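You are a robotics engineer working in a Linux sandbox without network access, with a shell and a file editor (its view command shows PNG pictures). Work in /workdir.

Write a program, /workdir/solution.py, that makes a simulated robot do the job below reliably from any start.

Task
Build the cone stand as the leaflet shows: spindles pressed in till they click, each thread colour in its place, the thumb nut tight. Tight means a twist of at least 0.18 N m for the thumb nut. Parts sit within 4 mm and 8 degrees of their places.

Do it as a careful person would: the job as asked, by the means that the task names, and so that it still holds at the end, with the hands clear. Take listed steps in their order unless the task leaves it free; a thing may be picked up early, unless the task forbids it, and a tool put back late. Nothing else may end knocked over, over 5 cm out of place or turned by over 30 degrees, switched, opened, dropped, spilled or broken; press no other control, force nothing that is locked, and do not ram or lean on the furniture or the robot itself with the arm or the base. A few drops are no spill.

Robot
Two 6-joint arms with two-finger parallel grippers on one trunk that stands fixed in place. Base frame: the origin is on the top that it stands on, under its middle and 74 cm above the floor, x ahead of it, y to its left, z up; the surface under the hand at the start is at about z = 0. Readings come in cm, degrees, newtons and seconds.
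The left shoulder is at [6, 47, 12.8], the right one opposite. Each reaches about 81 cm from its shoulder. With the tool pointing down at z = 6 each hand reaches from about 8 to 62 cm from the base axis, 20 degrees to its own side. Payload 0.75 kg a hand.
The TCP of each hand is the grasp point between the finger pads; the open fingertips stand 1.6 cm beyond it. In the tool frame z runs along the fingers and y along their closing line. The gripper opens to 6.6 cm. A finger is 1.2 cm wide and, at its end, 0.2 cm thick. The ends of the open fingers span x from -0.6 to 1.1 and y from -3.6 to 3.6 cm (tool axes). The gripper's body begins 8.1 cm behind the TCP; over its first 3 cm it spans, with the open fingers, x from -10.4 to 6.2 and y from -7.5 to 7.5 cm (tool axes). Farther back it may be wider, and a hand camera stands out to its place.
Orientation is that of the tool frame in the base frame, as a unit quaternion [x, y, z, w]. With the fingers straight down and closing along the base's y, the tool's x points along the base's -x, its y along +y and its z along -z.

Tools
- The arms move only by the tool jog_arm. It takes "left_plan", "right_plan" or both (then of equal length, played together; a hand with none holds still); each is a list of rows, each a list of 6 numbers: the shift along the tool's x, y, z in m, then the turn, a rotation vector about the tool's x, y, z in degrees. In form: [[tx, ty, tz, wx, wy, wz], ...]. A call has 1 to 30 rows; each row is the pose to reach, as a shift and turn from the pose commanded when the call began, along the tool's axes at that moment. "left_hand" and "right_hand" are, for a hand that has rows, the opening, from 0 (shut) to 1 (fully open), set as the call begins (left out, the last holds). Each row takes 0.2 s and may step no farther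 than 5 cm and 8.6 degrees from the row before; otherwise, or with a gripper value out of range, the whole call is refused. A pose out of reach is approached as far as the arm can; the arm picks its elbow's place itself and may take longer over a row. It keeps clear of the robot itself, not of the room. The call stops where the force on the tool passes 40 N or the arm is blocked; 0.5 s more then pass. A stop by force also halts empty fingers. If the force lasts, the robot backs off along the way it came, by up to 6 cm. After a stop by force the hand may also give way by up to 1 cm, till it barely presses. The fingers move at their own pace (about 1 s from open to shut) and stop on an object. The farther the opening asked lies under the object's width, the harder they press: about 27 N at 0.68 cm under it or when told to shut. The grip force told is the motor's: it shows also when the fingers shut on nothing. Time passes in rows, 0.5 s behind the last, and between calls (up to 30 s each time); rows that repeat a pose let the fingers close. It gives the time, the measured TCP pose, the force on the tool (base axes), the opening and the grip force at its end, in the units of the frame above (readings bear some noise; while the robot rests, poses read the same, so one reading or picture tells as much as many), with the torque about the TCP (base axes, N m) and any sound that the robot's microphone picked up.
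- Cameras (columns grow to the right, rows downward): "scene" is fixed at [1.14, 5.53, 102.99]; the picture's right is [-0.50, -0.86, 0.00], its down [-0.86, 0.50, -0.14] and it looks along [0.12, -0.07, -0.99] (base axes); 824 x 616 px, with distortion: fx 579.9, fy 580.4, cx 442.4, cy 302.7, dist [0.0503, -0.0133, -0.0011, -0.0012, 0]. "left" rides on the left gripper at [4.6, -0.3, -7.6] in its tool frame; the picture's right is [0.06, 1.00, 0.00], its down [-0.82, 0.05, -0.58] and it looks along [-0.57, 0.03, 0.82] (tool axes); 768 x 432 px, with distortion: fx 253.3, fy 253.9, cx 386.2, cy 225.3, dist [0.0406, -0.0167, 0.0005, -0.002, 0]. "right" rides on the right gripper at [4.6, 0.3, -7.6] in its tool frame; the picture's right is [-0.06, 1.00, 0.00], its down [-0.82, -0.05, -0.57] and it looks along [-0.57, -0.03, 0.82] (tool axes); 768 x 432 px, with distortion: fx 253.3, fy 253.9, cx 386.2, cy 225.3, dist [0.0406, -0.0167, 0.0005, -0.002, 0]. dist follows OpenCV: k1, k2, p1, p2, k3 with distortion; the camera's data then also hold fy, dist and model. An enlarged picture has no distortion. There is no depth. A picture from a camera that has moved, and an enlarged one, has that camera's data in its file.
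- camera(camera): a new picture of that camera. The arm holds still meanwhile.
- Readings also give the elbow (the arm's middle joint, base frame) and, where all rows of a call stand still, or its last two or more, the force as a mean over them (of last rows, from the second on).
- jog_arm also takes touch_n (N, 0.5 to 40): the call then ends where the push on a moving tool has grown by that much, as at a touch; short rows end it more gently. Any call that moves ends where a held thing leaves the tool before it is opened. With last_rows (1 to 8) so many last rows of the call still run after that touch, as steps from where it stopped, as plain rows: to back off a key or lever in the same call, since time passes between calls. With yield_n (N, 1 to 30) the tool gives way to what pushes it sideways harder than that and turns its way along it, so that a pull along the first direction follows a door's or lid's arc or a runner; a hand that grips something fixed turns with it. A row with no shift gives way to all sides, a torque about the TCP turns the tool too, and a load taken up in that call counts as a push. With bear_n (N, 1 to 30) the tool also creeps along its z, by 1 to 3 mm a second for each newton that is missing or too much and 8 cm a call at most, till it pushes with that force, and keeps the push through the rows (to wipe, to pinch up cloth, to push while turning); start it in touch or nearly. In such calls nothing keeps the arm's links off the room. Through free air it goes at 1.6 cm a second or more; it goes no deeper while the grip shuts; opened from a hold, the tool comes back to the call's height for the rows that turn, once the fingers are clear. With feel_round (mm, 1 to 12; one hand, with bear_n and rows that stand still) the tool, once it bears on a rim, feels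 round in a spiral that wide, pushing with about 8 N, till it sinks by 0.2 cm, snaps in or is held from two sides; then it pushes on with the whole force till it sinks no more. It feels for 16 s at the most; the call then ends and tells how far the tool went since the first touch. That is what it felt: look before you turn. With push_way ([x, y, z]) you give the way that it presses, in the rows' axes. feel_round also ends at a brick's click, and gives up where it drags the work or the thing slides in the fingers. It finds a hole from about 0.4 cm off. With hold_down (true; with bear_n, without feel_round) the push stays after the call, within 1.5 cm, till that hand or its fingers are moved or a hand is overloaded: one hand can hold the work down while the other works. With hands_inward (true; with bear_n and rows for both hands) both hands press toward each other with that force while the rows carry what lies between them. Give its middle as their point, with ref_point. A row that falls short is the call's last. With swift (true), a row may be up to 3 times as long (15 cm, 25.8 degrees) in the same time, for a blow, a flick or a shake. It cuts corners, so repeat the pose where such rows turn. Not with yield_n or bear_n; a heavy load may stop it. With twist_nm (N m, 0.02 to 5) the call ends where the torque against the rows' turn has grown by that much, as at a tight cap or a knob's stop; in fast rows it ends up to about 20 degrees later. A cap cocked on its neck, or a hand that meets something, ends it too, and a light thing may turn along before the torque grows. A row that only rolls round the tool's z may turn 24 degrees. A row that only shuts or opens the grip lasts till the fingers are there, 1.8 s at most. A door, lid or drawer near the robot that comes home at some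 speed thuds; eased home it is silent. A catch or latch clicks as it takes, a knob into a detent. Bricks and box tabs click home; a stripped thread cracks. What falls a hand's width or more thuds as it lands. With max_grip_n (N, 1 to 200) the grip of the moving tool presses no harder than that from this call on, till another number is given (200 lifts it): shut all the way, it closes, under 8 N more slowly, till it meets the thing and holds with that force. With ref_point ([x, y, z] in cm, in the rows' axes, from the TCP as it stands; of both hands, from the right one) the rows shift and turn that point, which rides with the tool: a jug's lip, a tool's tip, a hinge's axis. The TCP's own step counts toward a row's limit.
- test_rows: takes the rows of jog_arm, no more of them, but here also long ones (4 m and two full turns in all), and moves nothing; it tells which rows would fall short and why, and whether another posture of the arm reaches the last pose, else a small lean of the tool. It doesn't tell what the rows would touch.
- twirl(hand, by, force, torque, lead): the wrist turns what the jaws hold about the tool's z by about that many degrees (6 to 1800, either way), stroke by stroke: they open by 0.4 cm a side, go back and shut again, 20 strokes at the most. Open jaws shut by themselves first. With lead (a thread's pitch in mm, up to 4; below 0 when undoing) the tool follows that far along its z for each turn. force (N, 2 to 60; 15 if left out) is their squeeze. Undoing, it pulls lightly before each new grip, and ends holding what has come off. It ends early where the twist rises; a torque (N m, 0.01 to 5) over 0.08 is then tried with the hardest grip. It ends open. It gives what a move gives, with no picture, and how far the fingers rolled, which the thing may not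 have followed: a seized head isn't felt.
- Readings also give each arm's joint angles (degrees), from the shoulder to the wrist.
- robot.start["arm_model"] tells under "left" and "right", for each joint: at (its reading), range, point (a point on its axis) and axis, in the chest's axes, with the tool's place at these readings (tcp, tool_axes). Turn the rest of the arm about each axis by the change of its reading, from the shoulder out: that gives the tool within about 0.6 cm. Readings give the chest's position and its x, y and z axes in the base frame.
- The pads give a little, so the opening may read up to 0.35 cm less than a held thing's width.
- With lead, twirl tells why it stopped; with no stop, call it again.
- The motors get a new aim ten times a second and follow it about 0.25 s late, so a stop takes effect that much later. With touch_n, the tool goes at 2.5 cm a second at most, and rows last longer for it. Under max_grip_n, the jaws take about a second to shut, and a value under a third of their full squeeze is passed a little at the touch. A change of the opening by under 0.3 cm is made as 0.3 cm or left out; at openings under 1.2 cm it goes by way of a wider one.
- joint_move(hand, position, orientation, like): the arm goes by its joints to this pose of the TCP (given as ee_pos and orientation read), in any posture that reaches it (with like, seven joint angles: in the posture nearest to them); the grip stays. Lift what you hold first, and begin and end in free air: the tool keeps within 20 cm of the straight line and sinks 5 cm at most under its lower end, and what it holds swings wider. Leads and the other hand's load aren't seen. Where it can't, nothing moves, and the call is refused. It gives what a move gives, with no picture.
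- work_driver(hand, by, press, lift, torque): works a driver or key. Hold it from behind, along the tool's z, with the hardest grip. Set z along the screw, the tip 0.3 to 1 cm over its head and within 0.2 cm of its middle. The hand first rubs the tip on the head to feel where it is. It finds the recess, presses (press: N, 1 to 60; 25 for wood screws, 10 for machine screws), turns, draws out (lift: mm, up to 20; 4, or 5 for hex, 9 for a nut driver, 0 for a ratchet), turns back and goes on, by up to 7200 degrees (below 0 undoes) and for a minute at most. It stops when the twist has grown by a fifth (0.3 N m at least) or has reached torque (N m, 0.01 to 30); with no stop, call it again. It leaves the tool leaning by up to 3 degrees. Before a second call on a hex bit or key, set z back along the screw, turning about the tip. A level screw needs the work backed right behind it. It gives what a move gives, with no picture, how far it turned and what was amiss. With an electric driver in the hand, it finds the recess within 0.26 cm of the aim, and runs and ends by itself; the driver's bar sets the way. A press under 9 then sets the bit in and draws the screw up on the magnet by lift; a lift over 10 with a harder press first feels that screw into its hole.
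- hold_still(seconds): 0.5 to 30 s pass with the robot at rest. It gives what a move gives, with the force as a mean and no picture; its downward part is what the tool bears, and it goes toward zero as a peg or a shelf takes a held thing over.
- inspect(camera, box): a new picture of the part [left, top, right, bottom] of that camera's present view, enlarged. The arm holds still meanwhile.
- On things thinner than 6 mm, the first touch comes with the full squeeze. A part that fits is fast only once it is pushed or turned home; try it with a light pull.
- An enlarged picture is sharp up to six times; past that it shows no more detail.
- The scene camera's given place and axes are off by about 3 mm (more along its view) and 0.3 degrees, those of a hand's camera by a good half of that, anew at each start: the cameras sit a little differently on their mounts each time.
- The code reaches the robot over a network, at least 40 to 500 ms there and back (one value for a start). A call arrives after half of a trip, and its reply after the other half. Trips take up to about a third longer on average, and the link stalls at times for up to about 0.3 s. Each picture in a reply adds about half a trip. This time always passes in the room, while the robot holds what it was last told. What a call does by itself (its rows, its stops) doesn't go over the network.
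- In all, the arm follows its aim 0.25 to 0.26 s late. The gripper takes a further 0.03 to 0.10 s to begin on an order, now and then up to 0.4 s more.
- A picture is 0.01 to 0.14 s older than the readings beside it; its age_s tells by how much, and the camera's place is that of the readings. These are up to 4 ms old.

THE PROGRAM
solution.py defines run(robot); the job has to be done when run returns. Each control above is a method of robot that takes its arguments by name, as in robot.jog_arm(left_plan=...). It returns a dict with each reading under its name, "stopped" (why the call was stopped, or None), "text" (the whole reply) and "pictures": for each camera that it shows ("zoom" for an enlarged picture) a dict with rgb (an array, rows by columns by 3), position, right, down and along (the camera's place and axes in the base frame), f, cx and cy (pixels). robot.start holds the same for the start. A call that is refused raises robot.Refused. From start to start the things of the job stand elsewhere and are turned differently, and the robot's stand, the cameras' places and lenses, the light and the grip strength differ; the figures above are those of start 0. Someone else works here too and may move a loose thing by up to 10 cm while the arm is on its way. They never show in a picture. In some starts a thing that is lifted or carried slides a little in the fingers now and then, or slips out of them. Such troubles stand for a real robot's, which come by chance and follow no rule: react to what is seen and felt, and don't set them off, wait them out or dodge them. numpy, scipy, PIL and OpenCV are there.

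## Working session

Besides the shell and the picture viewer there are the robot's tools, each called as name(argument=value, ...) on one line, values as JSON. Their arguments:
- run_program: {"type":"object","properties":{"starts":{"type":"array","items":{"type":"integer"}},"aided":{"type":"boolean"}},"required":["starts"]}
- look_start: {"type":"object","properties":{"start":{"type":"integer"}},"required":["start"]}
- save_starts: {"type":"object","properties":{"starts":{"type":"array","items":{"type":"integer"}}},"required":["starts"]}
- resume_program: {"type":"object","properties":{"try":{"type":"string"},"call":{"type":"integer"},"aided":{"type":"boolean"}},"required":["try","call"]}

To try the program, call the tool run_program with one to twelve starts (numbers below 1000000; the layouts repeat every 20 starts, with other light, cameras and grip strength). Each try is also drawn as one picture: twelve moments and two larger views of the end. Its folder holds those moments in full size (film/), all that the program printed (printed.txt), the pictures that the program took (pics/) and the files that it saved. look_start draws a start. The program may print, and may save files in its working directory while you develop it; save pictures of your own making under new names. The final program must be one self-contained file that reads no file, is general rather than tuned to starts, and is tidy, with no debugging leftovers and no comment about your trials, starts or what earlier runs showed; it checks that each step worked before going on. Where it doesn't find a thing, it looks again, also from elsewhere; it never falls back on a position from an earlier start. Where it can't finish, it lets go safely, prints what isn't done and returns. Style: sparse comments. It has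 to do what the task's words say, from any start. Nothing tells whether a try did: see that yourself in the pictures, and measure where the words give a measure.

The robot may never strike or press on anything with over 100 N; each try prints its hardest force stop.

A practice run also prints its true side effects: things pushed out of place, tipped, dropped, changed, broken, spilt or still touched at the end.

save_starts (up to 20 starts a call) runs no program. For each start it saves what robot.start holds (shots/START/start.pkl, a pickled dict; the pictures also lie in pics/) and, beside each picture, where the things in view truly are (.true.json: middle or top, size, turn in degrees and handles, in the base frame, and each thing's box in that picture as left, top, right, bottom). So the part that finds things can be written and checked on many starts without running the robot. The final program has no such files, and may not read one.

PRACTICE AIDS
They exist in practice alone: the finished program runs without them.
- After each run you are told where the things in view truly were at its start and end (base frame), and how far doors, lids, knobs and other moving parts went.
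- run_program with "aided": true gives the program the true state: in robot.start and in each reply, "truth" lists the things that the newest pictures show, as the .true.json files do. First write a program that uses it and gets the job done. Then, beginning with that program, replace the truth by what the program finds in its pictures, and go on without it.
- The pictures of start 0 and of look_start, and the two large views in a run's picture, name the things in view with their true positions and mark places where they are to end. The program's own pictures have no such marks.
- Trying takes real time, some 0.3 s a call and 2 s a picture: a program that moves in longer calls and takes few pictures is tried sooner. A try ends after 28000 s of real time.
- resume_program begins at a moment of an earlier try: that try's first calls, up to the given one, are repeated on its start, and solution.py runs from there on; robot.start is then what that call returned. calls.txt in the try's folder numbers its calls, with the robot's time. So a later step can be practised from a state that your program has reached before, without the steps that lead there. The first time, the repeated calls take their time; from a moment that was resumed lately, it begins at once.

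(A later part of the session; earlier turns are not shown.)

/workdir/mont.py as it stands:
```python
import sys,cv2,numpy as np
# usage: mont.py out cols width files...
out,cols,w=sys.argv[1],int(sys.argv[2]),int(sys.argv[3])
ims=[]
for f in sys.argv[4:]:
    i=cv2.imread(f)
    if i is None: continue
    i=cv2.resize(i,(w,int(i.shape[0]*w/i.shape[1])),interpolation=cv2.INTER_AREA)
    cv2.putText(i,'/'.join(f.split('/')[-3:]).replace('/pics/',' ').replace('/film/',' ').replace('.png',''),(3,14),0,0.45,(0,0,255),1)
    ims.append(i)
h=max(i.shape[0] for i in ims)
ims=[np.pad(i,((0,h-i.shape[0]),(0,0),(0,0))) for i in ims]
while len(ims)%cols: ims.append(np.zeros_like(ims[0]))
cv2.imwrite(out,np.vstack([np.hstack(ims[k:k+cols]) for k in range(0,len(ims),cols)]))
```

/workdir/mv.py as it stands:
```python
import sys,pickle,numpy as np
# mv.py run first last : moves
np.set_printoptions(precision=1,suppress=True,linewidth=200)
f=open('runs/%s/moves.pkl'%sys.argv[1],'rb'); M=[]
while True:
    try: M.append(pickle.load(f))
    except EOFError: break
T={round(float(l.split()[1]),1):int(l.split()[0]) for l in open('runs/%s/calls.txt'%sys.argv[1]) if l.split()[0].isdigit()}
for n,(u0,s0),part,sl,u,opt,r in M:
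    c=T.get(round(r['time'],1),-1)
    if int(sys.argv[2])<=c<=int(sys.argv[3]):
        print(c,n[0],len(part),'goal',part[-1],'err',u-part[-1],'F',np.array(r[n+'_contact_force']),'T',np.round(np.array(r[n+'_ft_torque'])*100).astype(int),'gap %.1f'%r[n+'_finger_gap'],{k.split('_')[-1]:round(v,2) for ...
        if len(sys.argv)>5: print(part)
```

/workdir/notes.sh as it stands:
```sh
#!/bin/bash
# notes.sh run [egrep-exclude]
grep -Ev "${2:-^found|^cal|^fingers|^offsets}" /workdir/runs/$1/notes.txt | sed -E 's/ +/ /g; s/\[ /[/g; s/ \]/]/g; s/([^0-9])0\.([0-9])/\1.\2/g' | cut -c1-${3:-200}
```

```bash
cd /workdir; R=runs/020_start103; python3 mont.py /tmp/m.png 3 640 $R/f012_* $R/f013_gaugespindle_1.jpg $R/f021_* $R/f022_*_0.jpg $R/f022_*_1.jpg $R/f023_*; python3 mv.py 020_start103 138 175;  python3 mv.py 020_start103 298 322
```

```text
138 l 3 goal [-57.8  10.3 109.9  -0.6  61.7   5.7] err [ 0.   0.   0.2 -0.1 -0.2  0. ] F [ 0.1 -1.9  3.1] T [ 6 -4  3] gap 0.9 {'n': 200, 'hand': 0.0} 
139 l 6 goal [-57.8   7.2 106.8  -0.7  67.9   5.7] err [ 0.1  0.2 -0.4  0.   0.5 -0. ] F [ 0.2 -0.5 -3.2] T [-7 -1  2] gap 0.9 {} 
140 l 7 goal [-54.6  33.2  66.9  -0.6  81.7  -6.4] err [-0.1 -0.4  0.6  0.1 -0.4  0.2] F [-4.5  5.1 -1.9] T [-2  5 -3] gap 0.9 {} 
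141 r 7 goal [ 68.8  12.7 108.9 -34.2  29.1  53. ] err [ 0.2  0.   0.4 -0.6  0.4  0.1] F [-2.  -4.4  0.3] T [ 0 -1 -5] gap 6.6 {'hand': 1.0} 
144 l 5 goal [-54.2  34.7  67.4  -1.2  80.7  -5.8] err [ 0.   0.1 -0.4 -0.2  0.5 -0.3] F [-3.9  5.2 -0.9] T [6 3 2] gap 0.9 {} 
145 l 2 goal [-54.2  35.1  67.   -1.2  81.   -5.8] err [ 0.  -0.  -0.1 -0.2 -0.2  0.1] F [-3.3  5.2 -0.8] T [0 5 7] gap 0.9 {} 
146 l 2 goal [-54.2  35.4  67.   -1.1  81.1  -5.8] err [ 0.  -0.3  0.1 -0.2 -0.5  0.2] F [-2.7  2.8  2.6] T [3 0 5] gap 0.9 {} 
147 l 2 goal [-54.2  35.7  67.   -1.1  81.2  -5.9] err [ 0.  -0.6  0.1 -0.2 -0.5  0.2] F [-3.3  3.8  3.1] T [-17   1   4] gap 0.9 {} 
148 l 2 goal [-54.2  36.   67.   -1.1  81.3  -5.9] err [-0.  -0.7 -0.2 -0.  -0.3  0.2] F [-3.2  4.6  5.8] T [-4 -9  4] gap 0.9 {} 
149 l 2 goal [-54.2  36.2  67.   -1.1  81.3  -6. ] err [-0.  -1.  -0.2  0.  -0.3  0.3] F [-3.7  3.8  6.2] T [-6 -7  1] gap 0.9 {} 
150 l 2 goal [-54.3  34.8  66.7  -1.1  81.4  -5.8] err [ 0.   0.6 -0.3 -0.   0.4  0.2] F [-1.4 -0.5 -3. ] T [ 1 -5  3] gap 0.9 {} 
151 l 2 goal [-54.2  35.   66.4  -1.2  81.8  -5.8] err [ 0.  -0.   0.   0.  -0.4  0.2] F [ 2.1 -1.6 -2.4] T [-3  1 -3] gap 0.9 {} 
152 l 2 goal [-54.2  35.2  66.4  -1.3  81.8  -5.7] err [ 0.  -0.2 -0.2 -0.1  0.3  0.1] F [-2.3  4.3 -0.3] T [-2 -5  3] gap 0.9 {} 
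153 l 2 goal [-54.2  35.5  66.4  -1.2  81.7  -5.8] err [-0.  -0.6 -0.  -0.  -0.2  0.1] F [-1.2  1.6 -0.5] T [2 6 1] gap 0.9 {} 
154 l 2 goal [-54.2  35.8  66.4  -1.2  82.   -5.8] err [-0.  -0.8 -0.1  0.1 -0.3  0.2] F [0.9 0.4 0.8] T [-2 -6  5] gap 0.9 {} 
155 l 2 goal [-54.2  36.1  66.4  -1.3  82.2  -5.9] err [ 0.  -0.9  0.2  0.1 -0.5  0.3] F [-0.2  0.4  0.4] T [ 2 -2  3] gap 0.9 {} 
156 l 2 goal [-54.2  36.4  66.4  -1.5  82.   -6. ] err [ 0.  -1.   0.1  0.3 -0.4  0.4] F [0.1 0.2 5.2] T [ 6 -5  1] gap 0.9 {} 
157 l 2 goal [-54.2  36.7  66.4  -1.6  81.8  -6.1] err [ 0.2 -1.3  0.2 -0.1 -0.4  0.7] F [-1.9  3.1  6. ] T [-3 -3 -2] gap 0.9 {} 
158 l 2 goal [-54.2  36.9  66.4  -1.7  81.8  -6.1] err [ 0.2 -1.5  0.1 -0.  -0.4  0.8] F [-1.5  1.7  8.2] T [10  4 -1] gap 0.9 {} 
159 l 2 goal [-54.2  37.2  66.4  -1.8  81.8  -6.1] err [ 0.2 -1.8  0.1  0.1 -0.3  0.8] F [-3.6  5.4  7.9] T [ 4 -2 -5] gap 0.9 {} 
160 l 2 goal [-54.2  37.5  66.4  -1.8  81.8  -6.2] err [ 0.3 -1.9 -0.2 -0.  -0.2  0.8] F [-2.9  5.3 11.9] T [12 -7 -2] gap 0.9 {} 
161 l 2 goal [-53.9  35.1  66.3  -1.9  82.1  -5.3] err [ 0.  -0.3  0.  -0.1 -0.3  0.2] F [ 4.  -4.3 -0.2] T [ 2 -5  3] gap 0.9 {} 
162 l 2 goal [-53.9  35.   66.3  -2.   81.8  -5.3] err [-0.  -0.2 -0.1 -0.1  0.2  0.1] F [-1.8  0.9  1.3] T [ 4 -2  4] gap 0.9 {} 
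163 l 2 goal [-53.9  35.3  66.3  -1.9  81.6  -5.4] err [-0.   0.  -0.1 -0.   0.2  0.4] F [-3.3  4.3 -0.9] T [2 0 6] gap 0.9 {} 
164 l 2 goal [-53.9  35.6  66.3  -1.9  81.5  -5.7] err [ 0.  -0.2 -0.1 -0.1 -0.2  0.6] F [0.2 1.4 0.8] T [ 3  4 -8] gap 0.9 {} 
165 l 2 goal [-53.9  35.9  66.3  -2.   81.9  -5.8] err [-0.  -0.2 -0.   0.1  0.   0.8] F [-3.   2.7  1.6] T [-4 -7 -8] gap 0.9 {} 
166 l 2 goal [-53.9  36.2  66.3  -2.1  81.5  -6. ] err [-0.  -0.3 -0.3  0.1  0.6  0.9] F [-5.4  5.8  2.1] T [-1 -1 -6] gap 0.9 {} 
167 l 2 goal [-53.9  36.4  66.3  -2.1  81.1  -6.2] err [-0.1 -0.5 -0.1  0.   0.1  1. ] F [-1.4  1.1  2.5] T [ 4 10 -5] gap 0.9 {} 
168 l 2 goal [-53.9  36.7  66.3  -2.   81.3  -6.3] err [-0.  -0.5 -0.3 -0.  -0.1  0.9] F [-3.6  3.4  1.7] T [-19   2  -1] gap 0.9 {} 
169 l 2 goal [-53.9  37.   66.3  -1.9  81.6  -6.2] err [-0.1 -0.7 -0.3 -0.1 -0.2  0.8] F [-2.8  2.5  4.1] T [-13  -8   3] gap 0.9 {} 
170 l 2 goal [-53.9  37.3  66.3  -1.9  81.7  -6.1] err [-0.  -0.6 -0.8 -0.2  0.1  0.7] F [-2.2  2.8  4.5] T [-19  -7   5] gap 0.9 {} 
171 l 2 goal [-53.9  37.6  66.3  -1.8  81.8  -6. ] err [-0.1 -0.9 -0.8 -0.   0.1  0.5] F [-2.3 -1.   6.6] T [-9  4 -2] gap 0.9 {} 
172 l 2 goal [-53.9  37.9  66.3  -1.8  81.8  -5.9] err [-0.1 -1.2 -0.7 -0.1  0.   0.5] F [-0.3 -0.8 10.1] T [ 1 16  0] gap 0.9 {} 
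173 l 2 goal [-54.   36.1  65.6  -1.8  82.2  -5.4] err [-0.2  0.5  0.1  0.3 -0.1  0.7] F [ 3.4 -4.2 -4.5] T [-4  4  6] gap 0.9 {} 
174 l 2 goal [-54.2  36.1  65.7  -1.4  82.2  -5.7] err [ 0.  -0.2 -0.2 -0.2  0.4  0.1] F [ 3.3 -4.7 -0.8] T [ 1  8 -5] gap 0.9 {} 
175 l 4 goal [-54.2  35.3  63.7  -1.6  84.9  -5.7] err [-0.  -0.2  0.9  0.  -0.5 -0. ] F [ 0.8  0.5 -3.8] T [-6 -1 -2] gap 0.9 {} 
298 r 16 goal [ 64.7  -5.6 116.9 -21.1  35.9  35.8] err [-0.3  0.2  0.4  0.2 -0.4  0.3] F [1.2 0.2 2.3] T [-8  5 -1] gap 6.6 {'hand': 1.0} 
301 l 4 goal [-59.4  37.9  53.3  -0.1  78.9   3.9] err [ 0.2 -0.   0.2 -0.2 -0.1  0.3] F [-4.7  6.3 -1.8] T [ 3 -3  1] gap 5.3 {} 
302 l 2 goal [-59.2  38.1  53.6  -0.6  78.6   4.2] err [ 0.  -0.   0.1  0.2 -0.3 -0.1] F [-4.1  7.1 -1. ] T [ 5  0 -1] gap 5.3 {} 
303 l 2 goal [-59.2  38.3  53.6  -0.8  78.8   4.3] err [ 0.   0.3 -0.7  0.4  0.3 -0.2] F [-3.7  4.2  0.2] T [-1 -7  3] gap 5.3 {} 
304 l 2 goal [-59.2  38.6  53.6  -1.   78.8   4.4] err [ 0.   0.6 -1.1  0.1  0.8 -0.3] F [-3.5  7.2 -1.4] T [-4 -5  3] gap 5.3 {} 
305 l 2 goal [-59.2  38.8  53.6  -0.8  78.7   4.6] err [ 0.1  0.4 -1.2  0.   0.1 -0.4] F [-2.6  3.3  1. ] T [-2  4 -4] gap 5.3 {} 
306 l 2 goal [-59.2  39.1  53.6  -1.   79.5   4.8] err [ 0.   0.3 -1.5  0.4  0.5 -0.6] F [-2.9  7.   2. ] T [-3 -1 -1] gap 5.3 {} 
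307 l 2 goal [-59.1  38.9  52.1  -0.7  80.    4.3] err [ 0.   0.5 -0.5  0.2  0.2 -1. ] F [-1.2  2.5 -2.4] T [-6  1 -3] gap 5.3 {} 
308 l 2 goal [-59.1  39.6  51.6  -0.8  80.6   4.3] err [-0.   0.1 -0.5  0.   0.3  0.3] F [-4.7  8.  -1.5] T [-4 -3  6] gap 5.3 {} 
309 l 2 goal [-59.4  37.7  55.6  -0.1  76.8   3.6] err [ 0.1  0.2 -0.6 -0.3  0.1  0.4] F [ 4.  -7.2  2.6] T [ 3  8 -1] gap 5.3 {} 
310 l 2 goal [-59.4  38.   55.6  -0.1  77.1   3.7] err [-0.  -0.1 -0.4 -0.2  0.2  0.3] F [-0.3  0.8  2.5] T [-4 -4 -4] gap 5.3 {} 
311 l 2 goal [-59.4  38.2  55.6   0.1  76.8   3.6] err [-0.2 -0.3 -0.3  0.   0.2  0.1] F [ 1.1 -1.6  3.7] T [ 3  6 -6] gap 5.3 {} 
312 l 2 goal [-59.4  38.5  55.6   0.4  76.7   3.5] err [-0.3 -0.5 -0.1 -0.1 -0.1  0.1] F [ 0.9 -0.3  3.9] T [ 4  6 -2] gap 5.3 {} 
313 l 2 goal [-59.4  38.7  55.6   0.7  76.7   3.4] err [-0.4 -0.8  0.4 -0.  -0.4  0.2] F [-2.6  2.5  4.7] T [-2 -4  0] gap 5.2 {} 
314 l 2 goal [-59.4  39.   55.6   1.1  76.5   3. ] err [-0.5 -0.9  0.3  0.  -0.1  0.3] F [-3.5  5.   6.1] T [ 5  5 -4] gap 5.2 {} 
315 l 2 goal [-59.4  39.3  55.6   1.2  76.3   2.8] err [-0.5 -0.8  0.  -0.1  0.   0.5] F [-2.2  4.5  7.1] T [ 6  9 -3] gap 5.3 {} 
316 r 9 goal [ 42.3  -3.5 114.1  36.7  41.2 -53.8] err [-0.   0.2 -0.4 -0.4  0.6  0.1] F [-3.1 -2.7 -0.7] T [ 0 -3 -6] gap 6.6 {'hand': 1.0} 
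319 l 2 goal [-59.6  37.6  61.1   1.3  70.8   2.5] err [-0.3 -1.2 -1.   0.1 -0.1  0.8] F [ 3.  -5.   9.5] T [-1  7 -6] gap 5.3 {} 
320 l 2 goal [-59.6  38.7  61.1   0.8  71.8   2.5] err [-0.3 -0.   0.1  0.  -0.2  0.6] F [ 0.8 -3.8  0.8] T [1 7 0] gap 3.5 {} stopped in row 2 (left hand): the held t
321 l 3 goal [-59.8  38.7  61.3   0.8  71.6   3.1] err [-0.  -0.   0.  -0.2  0.  -0.1] F [-0.3  0.5  0.8] T [-3 -4  0] gap 6.4 {'hand': 0.97} 
322 r 5 goal [ 43.2  -6.5 103.4  18.   64.5 -37. ] err [-0.  -0.2  0.2  0.2 -0.2 -0.1] F [ 0.2 -0.8 -2.7] T [ 7 -5  1] gap 6.6 {'hand': 1.0} 
```

View /tmp/m.png

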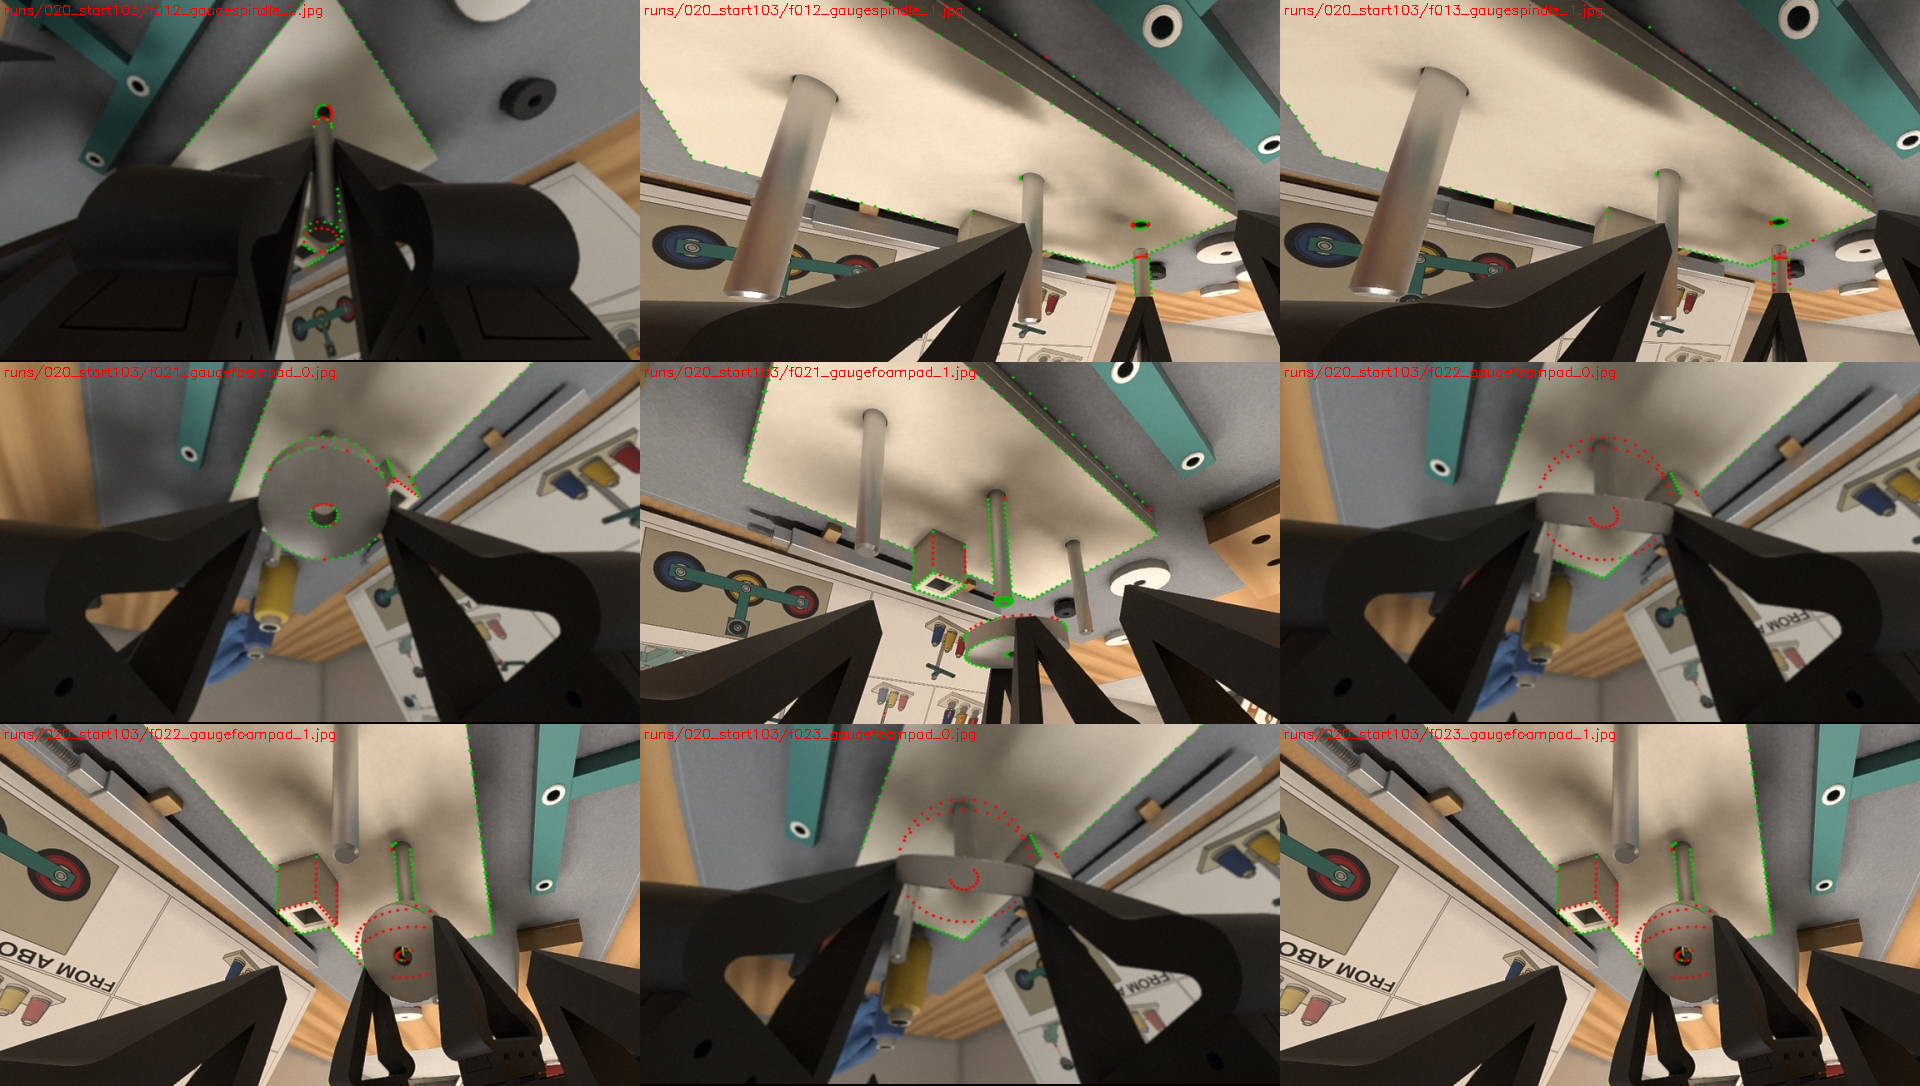

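```bash
cd /workdir; ./notes.sh 020_start103 'gauge|trim|^left_|^right_|^chest|^time|watch|stops so far' 170 | sed -n '/TROUBLE Lost/,$p' | head -24; grep -h "grip foam" runs/0*/notes.txt | awk '{print $4,$5,$NF}' | sort | uniq -c | sort -rn | head -8; for k in spindle "foam pad" "cone holder" "red cone" "yellow cone" "blue cone" mast "guide bar" "thumb nut"; do echo -n "$k: "; grep -h "^lined $k" runs/020*/notes.txt | sed -E 's/^[^[]*\[([^]]*)\].*/\1/' | awk '{printf "%d ", $NF*100}'; echo; done
```

```text
TROUBLE Lost('the foam pad is not where it was') call 329
 TRUE trouble foam pad [37.8, -5.9, 3.1] -28. 180 [2.6, 3.6]
 TRUE trouble foam pad [34.9, 17.4, 1.1] -77. 0 [.6, 1.6]
 TRUE trouble foam pad [44.5, 31.9, .8] 93. 7 [.0, 1.7]
again foam pad 2 1 [.46 .4 .37 .34] [29.66 .72 3.19] [-.04 .03 1.]
again foam pad 42 1 [.61 .55 .52 .42 .33 .3] [21.28 2.45 1.08] [-0. -0. 1.]
again foam pad 12 1 [.6 .43 .39 .37 .31] [21.28 2.45 1.08] [-0. -0. 1.]
again foam pad 12 1 [.92 .58 .45 .44 .43 .4] [35.04 18.86 2.9] [.01 -.02 1.]
plan foam pad left 1.75 6.6 tilt 20. at [0. 0. 1.13] [-43.94 8.87 118.34 -.83 35.93 4.6]
locate foam pad .84 [.81 .88] moved [.6 -1.35 -1.75] z .65 free .77 [.08 -.05 -.15]
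plan foam pad left 2.69 6.6 tilt 20. at [0. 0. 1.13] [-47.58 12.82 117.33 10.85 33. -22.9]
TROUBLE Lost('the foam pad is not where it was') call 338
 TRUE trouble foam pad [37.8, -5.9, 3.1] -28. 180 [2.6, 3.6]
 TRUE trouble foam pad [34.9, 17.4, 1.1] -77. 0 [.6, 1.6]
 TRUE trouble foam pad [44.5, 31.9, .8] 93. 7 [.0, 1.7]
again foam pad 2 1 [] 0 0
again foam pad 42 1 [.66 .56 .43 .4 .36 .35] [37.57 -28.92 1.04] [.01 0. 1.]
again foam pad 12 1 [.56 .4 .35 .35] [37.57 -28.92 1.04] [.01 0. 1.]
again foam pad 12 1 [.84 .59 .43 .43 .42 .39] [35.04 18.86 2.9] [.01 -.02 1.]
again foam pad 42 1 [.66 .56 .43 .4 .36 .35] [35.04 18.86 2.9] [.01 -.02 1.]
plan foam pad left 1.75 6.6 tilt 20. at [0. 0. 1.13] [-43.98 8.75 118.72 -.93 35.72 4.84]
locate foam pad .77 [.8 .9] moved [.6 -1.37 -1.77] z .64 free .52 [.04 -.04 -.08]
plan foam pad left 2.71 6.6 tilt 20. at [0. 0. 1.13] [-47.6 12.85 117.32 10.88 32.98 -22.95]
TROUBLE Lost('the foam pad is not where it was') call 346
      2 5.25 5.6 5.2
      1 5.83 5.6 4.6
      1 5.51 5.6 3.5
      1 5.46 5.6 4.3
      1 5.45 5.6 6.7
      1 5.45 5.6 4.
      1 5.43 5.6 4.6
      1 5.43 5.6 4.1
spindle: 96 96 95 88 91 89 73 81 95 67 62 66 94 87 77 85 94 96 79 81 90 85 96 86 89 88 62 71 62 62 72 84 99 88 92 87 91 92 94 77 85 90 81 
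foam pad: 80 67 82 64 70 75 82 79 72 66 80 65 62 76 72 77 76 76 73 84 69 71 80 87 70 82 82 84 76 74 
cone holder: 79 84 72 81 88 64 77 65 75 70 67 84 83 78 81 82 69 80 75 85 73 56 86 83 88 
red cone: 80 81 74 82 76 
yellow cone: 82 87 85 87 74 
blue cone: 85 84 69 85 
mast: 86 91 89 87 90 
guide bar: 85 91 84 98 93 92 95 98 98 
thumb nut: 79 87 68 89 
```

```bash
cd /workdir; grep -hE "^lined|sunk|is in|in hand" runs/020*/notes.txt | python3 -c "
import sys,re,collections
cur=None; out=collections.defaultdict(list)
for l in sys.stdin:
    if l.startswith('lined'):
        cur=' '.join(l.split('[')[0].split()[1:]); out[cur].append([]); 
    elif 'sunk' in l and cur: out[cur][-1].append('%.1f'%float(l.split()[1]))
    elif 'is in' in l and cur: out[cur][-1].append('IN%d'%(100*float(l.split()[2])))
    elif 'in hand' in l and cur: out[cur][-1].append('h')
for k,v in out.items(): print(k, ' | '.join(' '.join(x) for x in v).replace('0.','.'))
"
```

```text
spindle -.3 IN96 | -.1 -.6 IN90 | -.4 IN96 | -.5 IN77 | -.4 IN78 | -.5 IN98 | -.0 -.2 -.1 | -.1 -.3 IN82 | -.5 IN91 | .6 .6 -.1 | .0 .2 .1 | .7 .7 .6 h |  | -.0 -.5 IN85 | -.4 IN79 | -.5 IN84 | -.4 IN86 | -.6 IN82 h | -.5 IN74 h |  | -.6 IN77 | -.3 IN81 | -.6 IN94 | -.6 IN96 | -.0 .2 -.0 | -.3 IN80 | .7 .7 1.4 | 1.4 .6 .8 | .6 .8 1.3 | 1.1 1.1 1.1 h | .3 .3 -.5 IN75 | -.6 IN77 | -.4 IN96 | -.0 .1 -.1 | -.5 IN92 | -.6 IN96 | -.6 IN89 | -.5 IN94 | .0 .0 .0 | -.5 IN73 IN81 | .0 -.4 IN95 | .1 -.5 IN91 | -.5 IN84
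foam pad -1.1 IN87 -7.3 | -.9 IN80 -7.2 | .1 -.1 -.1 | -.1 -1.0 IN93 -6.5 | -1.0 IN76 -6.2 | -.9 IN62 -7.1 | -.9 IN91 -7.2 | -.1 -.9 h IN9 h | -1.4 IN78 -6.2 | -1.0 IN82 -7.1 | -1.2 IN84 -7.2 | -.1 -.2 -1.0 IN77 -7.2 h | -1.2 IN77 -7.2 | -1.1 IN88 -6.4 | -1.0 IN90 -6.2 | -1.0 IN89 -7.2 | -1.2 IN94 -6.3 | -1.0 IN84 -6.2 | -.9 IN75 -7.3 | -1.1 IN88 -7.0 | -.1 -.9 IN75 -6.7 | -1.0 IN76 -6.3 | -1.6 IN76 -7.1 | -.1 .1 -1.0 IN83 -7.2 | -1.1 IN82 -7.2 | -.1 -.1 -.1 | -1.3 IN89 -6.5 | -.1 -1.0 IN91 -7.3 | -1.1 IN78 -7.0 | -1.1 IN80 -7.2
cone holder -1.1 IN75 -6.2 | -1.2 IN85 -6.1 | -1.1 IN84 -6.2 | -1.2 IN83 -6.1 | -1.0 IN86 -6.1 h | -1.3 IN77 -6.1 | -1.0 IN80 -6.2 |  | -1.1 IN74 -6.2 .2 -.1 | -1.1 IN72 -6.2 |  | -1.1 IN77 -6.2 | -1.0 IN85 -6.2 .6 .3 | -.9 IN78 -6.2 | -.9 IN76 -6.2 | -1.2 IN86 -6.2 | -.9 IN70 -6.2 | -1.1 IN81 -6.1 | -1.1 IN81 -6.2 | -1.1 IN77 -6.2 .5 .6 .3 .0 | -1.3 IN72 -6.2 h | -.9 IN71 -6.1 | -.1 -.1 -1.0 IN89 -6.2 | -.9 IN82 -6.1 | -1.2 IN81 -6.2 .3 .2
yellow cone -1.1 IN82 -5.9 | -.9 IN80 -6.2 | -.9 IN79 -6.0 | -.9 IN83 -5.8 | -1.4 IN70 -5.9
red cone -1.2 IN81 -6.1 | -1.1 IN81 -6.2 | -1.4 IN82 -5.9 | -.9 IN77 -5.9 | -1.1 IN81 -6.1
blue cone -1.1 IN83 -6.0 | -1.1 IN81 -6.1 | -1.0 IN78 -5.6 | -1.1 IN82 -5.9
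mast .3 .2 .2 | -.1 -.9 IN92 -3.4 .4 .3 | .1 -1.3 IN86 -3.0 | -1.1 IN89 -3.1 | .2 -1.0 IN94 -3.2
guide bar -1.1 IN89 .1 .1 .2 .1 .1 .1 .1 .1 | .1 -1.0 IN90 .2 .2 -.9 IN86 -1.0 | .2 .1 .1 | .2 .2 .2 | .1 -1.3 IN97 .3 .2 .2 .2 .3 .2 .3 .2 | -1.4 IN98 .1 .1 .1 -.9 IN96 -1.1 | -.9 IN99 -1.0 IN96 -1.0 | -1.1 IN93 .0 .0 .0 .0 .0 .0 .0 .1 | -1.0 IN93 .0 .1 -1.0 IN91 -1.0
thumb nut -.8 IN79 -.7 | -.6 IN79 -.7 | .0 -.8 IN80 -.7 | -.8 IN90 -.7
```

```bash
cd /workdir; for r in runs/020*; do echo "== $r"; grep -nE -B3 "left the tool" $r/notes.txt | grep -vE "gauge|trim|watch" | sed -E 's/ +/ /g' | cut -c1-150 | head -24; done 2>/dev/null | head -120
```

```text
== runs/020_start100
504-stroke 9 130 None ase -91. 0 bar -90. 2 [29.8, -1.3, 25.1] 121. Fz 0.1 Tz 0.18 gap 2.52 15.6
506: !! right call 807 stopped in row 16 (right hand): the held thing left the tool; the commanded pose is now the measured one
--
515- nut 0.97 0.28
517: !! right call 820 stopped in row 14 (right hand): the held thing left the tool; the commanded pose is now the measured one
== runs/020_start101
== runs/020_start103
187- in hand 0.5 [ 0. 0. -0.] [-0. 0. -0.]
189- is in 0.09 -1.02 [ 0.29 -0.12] 1.65
190: !! left call 320 stopped in row 2 (left hand): the held thing left the tool; the commanded pose is now the measured one
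== runs/020_start104
329-grip mast 1.33 1.4 [ 0.05 0.17 -0.05] 29.
330: !! right call 448 stopped in row 8 (right hand): the held thing left the tool; the commanded pose is now the measured one
--
374-grip guide bar 2.5 2.6 [ 0.02 0.09 -0.01] 29.1
375: !! left call 514 stopped in row 6 (left hand): the held thing left the tool; the commanded pose is now the measured one
== runs/020_start107
== runs/020_start110
226-grip cone holder 3.23 2.9 [-0.01 0.02 0.1 ] 23.1
227: !! right call 290 stopped in row 6 (right hand): the held thing left the tool; the commanded pose is now the measured one
== runs/020_start111
== runs/020_start112
== runs/020_start114
== runs/020_start117
== runs/020_start118
== runs/020_start119
483- nut 0.97 0.33
485: !! right call 754 stopped in row 14 (right hand): the held thing left the tool; the commanded pose is now the measured one
--
490- nut 0.9 0.33
492: !! right call 760 stopped in row 11 (right hand): the held thing left the tool; the commanded pose is now the measured one
--
497- nut 0.89 0.34
499: !! right call 766 stopped in row 11 (right hand): the held thing left the tool; the commanded pose is now the measured one
--
508- nut 0.92 0.31
510: !! right call 779 stopped in row 12 (right hand): the held thing left the tool; the commanded pose is now the measured one
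--
519- nut 0.97 0.28
521: !! right call 792 stopped in row 11 (right hand): the held thing left the tool; the commanded pose is now the measured one
```

```bash
cd /workdir; X='gauge|trim|^left_|^right_|^chest|^time|watch|stops so far|explore'; ./notes.sh 020_start104 "$X" 170 | sed -n '/plan mast/,/plan thumb/p' | head -70; python3 mv.py 020_start104 446 449;  python3 mv.py 020_start104 512 515; echo; ./notes.sh 020_start110 "$X" 170 | tail -52 | head -48;  python3 mv.py 020_start110 288 291; ./notes.sh 020_start119 "$X" 170 | grep -B6 -A12 "TROUBLE Lost"| head -40
```

```text
plan mast right 4.61 3.6 tilt 57. at [0. 0. 13.5] [43.09 46.06 64.82 27.59 48.55 118.08]
locate mast .83 [.96 .97] moved [.24 -.09 0.] z 1.86 free 90.35 [.03 0. .13]
grip mast 1.33 1.4 [.05 .17 -.05] 29.
 !! right call 448 stopped in row 8 (right hand): the held thing left the tool; the commanded pose is now the measured one
TROUBLE Lost('the mast is not where it was') call 448
 TRUE trouble square mast [46.7, 2.4, 2.0] 33. 90 [1.3, 2.7]
refresh mast .9 [.44 -.38 .08]
again mast 2 1 [.62 .57 .52 .51 .43 .39] [47.44 1.98 1.4] [0. -1. -.01]
again mast 42 2 [.63 .6 .6 .59 .56 .54] [47.15 2.03 2.04] [-.01 -1. -0.]
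again mast 12 72 [.86 .78 .77 .58 .56 .54] [45.97 1.92 1.41] [.15 -.99 0.]
plan mast right 5.76 3.6 tilt 60. at [0. 0. 13.5] [42.46 50.11 55.34 24.87 58.81 -66.08]
locate mast .78 [.56 .69] moved [-.4 1.61 .01] z 1.43 free 91.09 [.19 -.93 .98]
plan mast right 4.96 3.6 tilt 57. at [0. 0. 13.5] [42.55 50.35 57.05 28.67 55.93 111.35]
locate mast .81 [.9 .89] moved [3.34 -23.16 .02] z 1.45 free 89.79 [.01 .11 .25]
plan mast left 5.01 3.6 tilt 50. at [0. 0. 13.5] [-37.51 35.45 86.51 -49.45 33.83 78.26]
locate mast .81 [.58 .84] moved [-2.98 19.47 .05] z 1.49 free 90.16 [-.25 1.6 .57]
plan mast right 5.86 3.6 tilt 57. at [0. 0. 12.] [40.68 47.28 62.97 30.08 54.58 107.59]
locate mast .88 [.94 .97] moved [.06 1.93 .02] z 1.51 free 89.31 [-0. .08 .1]
TROUBLE Trouble('the mast does not keep still') call 461
plan mast right 5.12 3.6 tilt 50. at [0. 0. 13.5] [39.13 47.08 66.55 40.19 51.17 99.06]
locate mast .82 [.92 .88] moved [.03 .06 .02] z 1.54 free 90.24 [.03 .03 .32]
grip mast 1.33 1.4 [.16 .18 -.16] 28.7
lined mast [.95 .89] [-.01 .4 -.5] [-.16 -.24 -.55] release 0.
 sunk .15 [-.21 .25] Fz 1.9
 sunk -1.28 [-.15 .01] Fz -1.2
 is in .86 -1.2 [-.35 .05] .95
 sunk -3.04 [-.07 .41] Fz 14.
SEATED? mast .83 [-0. -0. 0.] [.26 -.38 -.16]
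 TRUE square mast [39.8, 2.1, 14.2] -91. 0 [2.6, 25.7]
STATE step12 call 505 time 826.9
plan guide bar left 5.02 4.8 tilt 50. at [0. 0. 1.2] [-26.24 36.39 90.19 -21.66 96.44 158.47]
locate guide bar .83 [.93 .92] moved [-.19 -.27 .05] z .65 free .08 [-0. 0. .01]
grip guide bar 2.5 2.6 [.02 .09 -.01] 29.1
 !! left call 514 stopped in row 6 (left hand): the held thing left the tool; the commanded pose is now the measured one
TROUBLE Lost('the guide bar is not where it was') call 514
 TRUE trouble thread guide bar [36.0, 25.8, 1.2] 90. 0 [.6, 1.8]
again guide bar 2 1 [.95 .83] [34.27 26.04 1.15] [-0. 0. 1.]
plan guide bar left 5.02 4.8 tilt 50. at [0. 0. 1.2] [-27.03 35.76 91.7 -22.43 95.14 158.24]
locate guide bar .82 [.89 .79] moved [-.33 .06 .13] z .68 free .4 [.1 .01 .02]
grip guide bar 2.5 2.6 [-.12 .15 -.07] 28.6
lined guide bar [.07 .77 .84] [.81 .26 -.08] [-1.44 .63 .41] release 0.
 sunk .16 [.05 .13] Fz -1.7
 sunk .14 [.02 .07] Fz 4.9
 sunk .14 [.12 -.05] Fz 3.4
lined guide bar [0. .94 .98] [-.2 -1.21 .12] [-.88 -.73 .99] release 0.
 sunk .16 [.06 .03] Fz 3.5
 sunk .18 [-.05 .1] Fz 1.1
 sunk .2 [.06 .11] Fz 2.6
lined guide bar [0. .79 .93] [.25 .17 -.23] [.22 -2.89 -.16] release 0.
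 sunk .15 [.11 -.05] Fz 2.8
 sunk -1.29 [.1 .03] Fz 1.6
 is in .97 -1.23 [.25 -.26] 1.7
 sunk .26 [-.1 -.06] Fz 3.5
 sunk .25 [.09 -.06] Fz 3.8
 sunk .25 [.02 .09] Fz 7.7
 sunk .25 [-.01 -.07] Fz 6.
 sunk .27 [.12 -.04] Fz 3.8
 sunk .24 [.08 .03] Fz 9.1
 sunk .28 [.06 -.13] Fz 4.
 sunk .25 [.12 .03] Fz 6.7
lined guide bar [0. .81 .92] [.49 .64 .29] [.2 -.44 -.63] release 0.
 sunk -1.41 [.03 .09] Fz 1.8
 is in .98 -1.41 [.06 -.19] 1.36
 sunk .14 [.03 .2] Fz 1.1
 sunk .14 [.17 -.12] Fz 2.6
 sunk .1 [-.06 .18] Fz 5.4
 sunk -.86 [.13 -.18] Fz -.7
 is in .96 -1.03 [.06 -.54] 1.69
 sunk -1.13 [.01 -.42] Fz 2.5
SEATED? guide bar .86 [.01 -0. .26] [-1.18 -4.29 -.09]
446 r 6 goal [ 43.   43.3  63.1  25.6  51.5 121.9] err [ 0.   1.2 -0.2 -0.1  1.  -0.1] F [ 2.2  0.9 -4.4] T [-3 -4  2] gap 1.3 {} 
447 r 26 goal [44.  29.6 42.8 27.9 77.2 56.6] err [-0.8  7.8  0.6 -5.9 -0.8 75.9] F [-0.3 -0.3 -2.7] T [ 8 -2  3] gap 0.0 {} stopped in row 8 (right hand): the held 
448 l 13 goal [-12. -25. 105.   0.  85.   0.] err [-0.1 -0.   0.3 -0.1 -0.3 -0.4] F [-1.2 -0.1 -2.6] T [ 1 -4 -7] gap 6.5 {} 
449 r 24 goal [ 12. -25. 105.   0.  85.   0.] err [ 0.   0.8 -0.3 -0.3  0.2  0.3] F [3.1 0.9 2.7] T [ 8 -1 -2] gap 0.0 {} 
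512 l 3 goal [-26.3  36.5  90.3 -22.3  96.2 158.2] err [-0.1 -0.2  0.2  0.  -0.3 -0. ] F [ 4.4 -2.4  0.3] T [5 2 4] gap 2.5 {'n': 200, 'hand': 0.0} 
513 l 6 goal [-26.4  32.5  89.6 -22.6 100.3 156.4] err [-0.   0.1 -0.   0.  -0.1  0. ] F [ 1.3  0.5 -2.7] T [ -3 -11  -2] gap 0.0 {} stopped in row 6 (left hand): the held t
514 l 18 goal [-19.    2.8  97.6 -10.9  92.3  75.6] err [ 0.3  1.1 -0.1 -0.   0.6  0.2] F [ 4.3 -1.5  1. ] T [-2  0 -4] gap 0.0 {} 
515 l 18 goal [-12. -25. 105.   0.  85.   0.] err [-0.1 -0.2 -0.2 -0.1  0.2 -0.1] F [ 3.  -1.7  1.8] T [-1  3 -4] gap 0.0 {} 

again cone holder 12 31 [.56 .43 .38 .37 .37 .34] [15.86 .51 1.91] [.15 -.97 -.2]
again cone holder 12 31 [.49 .48 .46 .46 .46 .45] [15.86 .51 1.91] [.15 -.97 -.2]
again cone holder 42 31 [.48 .46 .45 .45 .37 .34] [15.86 .51 1.91] [.15 -.97 -.2]
again cone holder 2 1 [.57 .44] [15.86 .51 1.91] [.15 -.97 -.2]
again cone holder 42 1 [.66 .48 .41] [15.86 .51 1.91] [.15 -.97 -.2]
again cone holder 12 31 [.58 .51 .41 .37 .37 .29] [15.86 .51 1.91] [.15 -.97 -.2]
again cone holder 12 31 [.55 .54 .51 .47 .46 .44] [15.86 .51 1.91] [.15 -.97 -.2]
again cone holder 42 31 [.66 .54 .54 .45 .42 .41] [15.86 .51 1.91] [.15 -.97 -.2]
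again cone holder 2 1 [.57 .44] [15.86 .51 1.91] [.15 -.97 -.2]
again cone holder 42 1 [] [15.86 .51 1.91] [.15 -.97 -.2]
again cone holder 12 31 [.5 .5 .5 .48 .46 .44] [15.86 .51 1.91] [.15 -.97 -.2]
again cone holder 12 31 [.7 .44 .43 .43 .43 .42] [30.06 15.18 4.11] [-1. -.01 -.04]
again cone holder 42 31 [.49 .48 .48 .48 .47 .47] [30.06 15.18 4.11] [-1. -.01 -.04]
refresh cone holder .37 [-13.84 -14.15 -.01]
plan cone holder left 10.11 5.1 tilt 64. at [0. 0. 3.2] [-68.75 10.93 118.75 38.7 47.24 86.84]
locate cone holder .64 [.58 .57] moved [.03 -.44 .15] z 4.35 free 97.06 [-.09 .14 .74]
grip cone holder 0. 2.9 [-.05 -.03 .03] 18.2
TROUBLE Trouble('the fingers missed the cone holder') call 324
CRASH Traceback (most recent call last):
 File "solution.py", line 1788, in persist
 return task()
 File "solution.py", line 1803, in task
 arm = fetch(room, things, seat)
 File "solution.py", line 1747, in fetch
 arm = pick(room, things, seat)
 File "solution.py", line 1321, in pick
 raise Trouble('the fingers missed the %s' % thing.name)
<run_path>.Trouble: the fingers missed the cone holder

During handling of the above exception, another exception occurred:

Traceback (most recent call last):
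 File "solution.py", line 1979, in run
 try: f(Counted(robot))
 ~^^^^^^^^^^^^^^^^
 File "solution.py", line 1894, in run
 build(room, to_do)
 ~~~~~^^^^^^^^^^^^^
 File "solution.py", line 1873, in build
 fit(room, kind, seat, how)
 ~~~^^^^^^^^^^^^^^^^^^^^^^^
 File "solution.py", line 1819, in fit
 persist(room, task)
 ~~~~~~~^^^^^^^^^^^^
 File "solution.py", line 1791, in persist
 DEV.trouble(room, error) #dev
 ~~~~~~~~~~~^^^^^^^^^^^^^
 File "solution.py", line 1907, in trouble
288 r 3 goal [ 72.   -2.5 131.6  -3.1  46.4 -80.6] err [-0.2  0.1  0.   0.1  0.1 -0. ] F [-1.3  0.6  6.9] T [-4  4 -2] gap 3.2 {'n': 200, 'hand': 0.0} 
289 r 6 goal [ 71.8  -6.8 128.4  -2.8  54.1 -80.8] err [-0.2 -0.3  0.3  0.2 -0.1 -0.1] F [-0.6  0.1 -2.5] T [-1 -3  0] gap 3.2 {} 
290 r 24 goal [55.7 19.5 77.  -3.4 74.5 -3.5] err [ 14.4 -29.9  37.6   0.9  -3.4 -71. ] F [0.7 0.6 0.6] T [-5  3 -2] gap 0.0 {} stopped in row 6 (right hand): the held 
291 l 12 goal [-12. -25. 105.   0.  85.   0.] err [-0.8  0.5 -0.3  0.6 -0.1 -0.7] F [-2.4 -0.6 -3.4] T [ 3 -8  4] gap 6.5 {} 
plan guide bar right 1.38 4. tilt 0. at [-6.4 2.8 .95] [72.68 26.91 93.14 -3.07 57.29 -23.32]
locate guide bar .87 [.97 .99] moved [-.16 -.29 .01] z .55 free 1.36 [-.02 -.03 .16]
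grip guide bar 1.7 1.8 [.06 .08 .11] 28.1
 sunk .32 [.04 .05] Fz 2.4
 sunk .22 [.02 -.03] Fz 33.5
plan yellow cone right .51 6.6 tilt 10. at [0. 0. 6.6] [38.29 15.86 99.73 -8.03 51.05 4.46]
TROUBLE Lost('the yellow cone is not where it was') call 366
 TRUE trouble thread cone [32.1, -19.7, 5.4] -161. 0 [.6, 10.2]
 TRUE trouble thread cone [36.9, -28.1, 5.4] -79. 0 [.6, 10.2]
 TRUE trouble thread cone [30.5, -32.6, 5.4] 174. 0 [.6, 10.2]
refresh yellow cone .94 [-6.21 -7.21 -.14]
again yellow cone 2 1 [.34] [42.57 -20.83 5.26] [-.06 .03 1.]
again yellow cone 42 1 [.92 .41] [36.34 -28.28 5.25] [-.04 .04 1.]
plan yellow cone right .5 6.6 tilt 10. at [0. 0. 6.6] [35.27 .93 120.61 -7.98 45.67 1.8]
locate yellow cone .86 [.8 .79] moved [-.26 .36 .67] z 1.13 free 1.88 [.18 .08 .11]
grip yellow cone 4.19 4.4 [.07 -.06 .17] 27.7
lined yellow cone [.83 .83 .89 .85 .74] [-.01 .04 -.02] [.25 -1.27 -.15] release .3
 sunk -1.35 [-.22 -.17] Fz -2.
 is in .7 -1.3 [-.24 -.1] 1.58
```

```bash
cd /workdir; head -5 runs/020_start119/calls.txt; for r in 100 104 117 119; do grep STATE runs/020_start$r/notes.txt | awk '{printf "%s/%d ", $4, $6}'; echo; python3 - <<E
import collections,pickle,numpy as np
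L=[l.split() for l in open('runs/020_start$r/calls.txt') if l.split()[0].isdigit()]
t=np.array([float(l[1]) for l in L]); d=np.diff(np.r_[0,t]); s=collections.defaultdict(lambda:[0,0])
for l,x in zip(L,d):
    k=[w for w in l[2:5] if w[0].isalpha() and len(w)>2][0][:9]; s[k][0]+=1; s[k][1]+=x
print({k:(v[0],round(v[1])) for k,v in s.items()}, 'long gaps', (d>8).sum(), d[d>8].sum().round())
E
done; ls -l --time-style=full-iso runs/020_start119/state_* runs/020_start119/solution.py| awk '{print $7,$9}' | cut -c1-8,19-
```

```text
1 4.4 s jog_arm
2 7.7 s jog_arm
3 8.0 s camera
4 19.1 s jog_arm
5 19.4 s camera
19/43 51/92 91/154 118/189 153/243 184/285 252/382 301/464 331/505 364/555 398/605 431/647 466/696 536/800 678/999 713/1060 
{'jog_arm': (660, 1350), 'camera': (88, 28), 'inspect': (74, 18)} long gaps 2 19.0
30/73 60/117 99/181 127/217 160/262 192/313 228/370 259/419 295/476 331/525 382/608 411/649 438/687 505/826 712/1112 741/1165 
{'jog_arm': (602, 1190), 'camera': (97, 45), 'inspect': (76, 24)} long gaps 0 0.0
71/152 103/193 158/263 185/293 223/341 256/385 293/432 325/476 360/520 396/580 468/696 499/729 528/768 562/813 601/861 640/924 
{'jog_arm': (564, 1182), 'camera': (104, 14), 'inspect': (71, 8)} long gaps 3 33.0
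25/66 62/125 102/184 129/221 171/294 205/344 240/406 281/472 312/528 343/574 400/671 436/728 468/776 508/844 635/1029 666/1089 
{'jog_arm': (628, 1386), 'camera': (94, 49), 'inspect': (71, 27)} long gaps 1 11.0
18:37:12 runs/020_start119/solution.py
18:39:38 runs/020_start119/state_ready.pkl
18:43:13 runs/020_start119/state_step0.pkl
18:46:56 runs/020_start119/state_step1.pkl
19:14:31 runs/020_start119/state_step10.pkl
19:17:01 runs/020_start119/state_step11.pkl
19:21:21 runs/020_start119/state_step12.pkl
19:32:50 runs/020_start119/state_step13.pkl
19:35:58 runs/020_start119/state_step14.pkl
18:49:09 runs/020_start119/state_step2.pkl
18:52:51 runs/020_start119/state_step3.pkl
18:55:42 runs/020_start119/state_step4.pkl
18:57:54 runs/020_start119/state_step5.pkl
19:00:48 runs/020_start119/state_step6.pkl
19:03:14 runs/020_start119/state_step7.pkl
19:06:27 runs/020_start119/state_step8.pkl
19:11:58 runs/020_start119/state_step9.pkl
```

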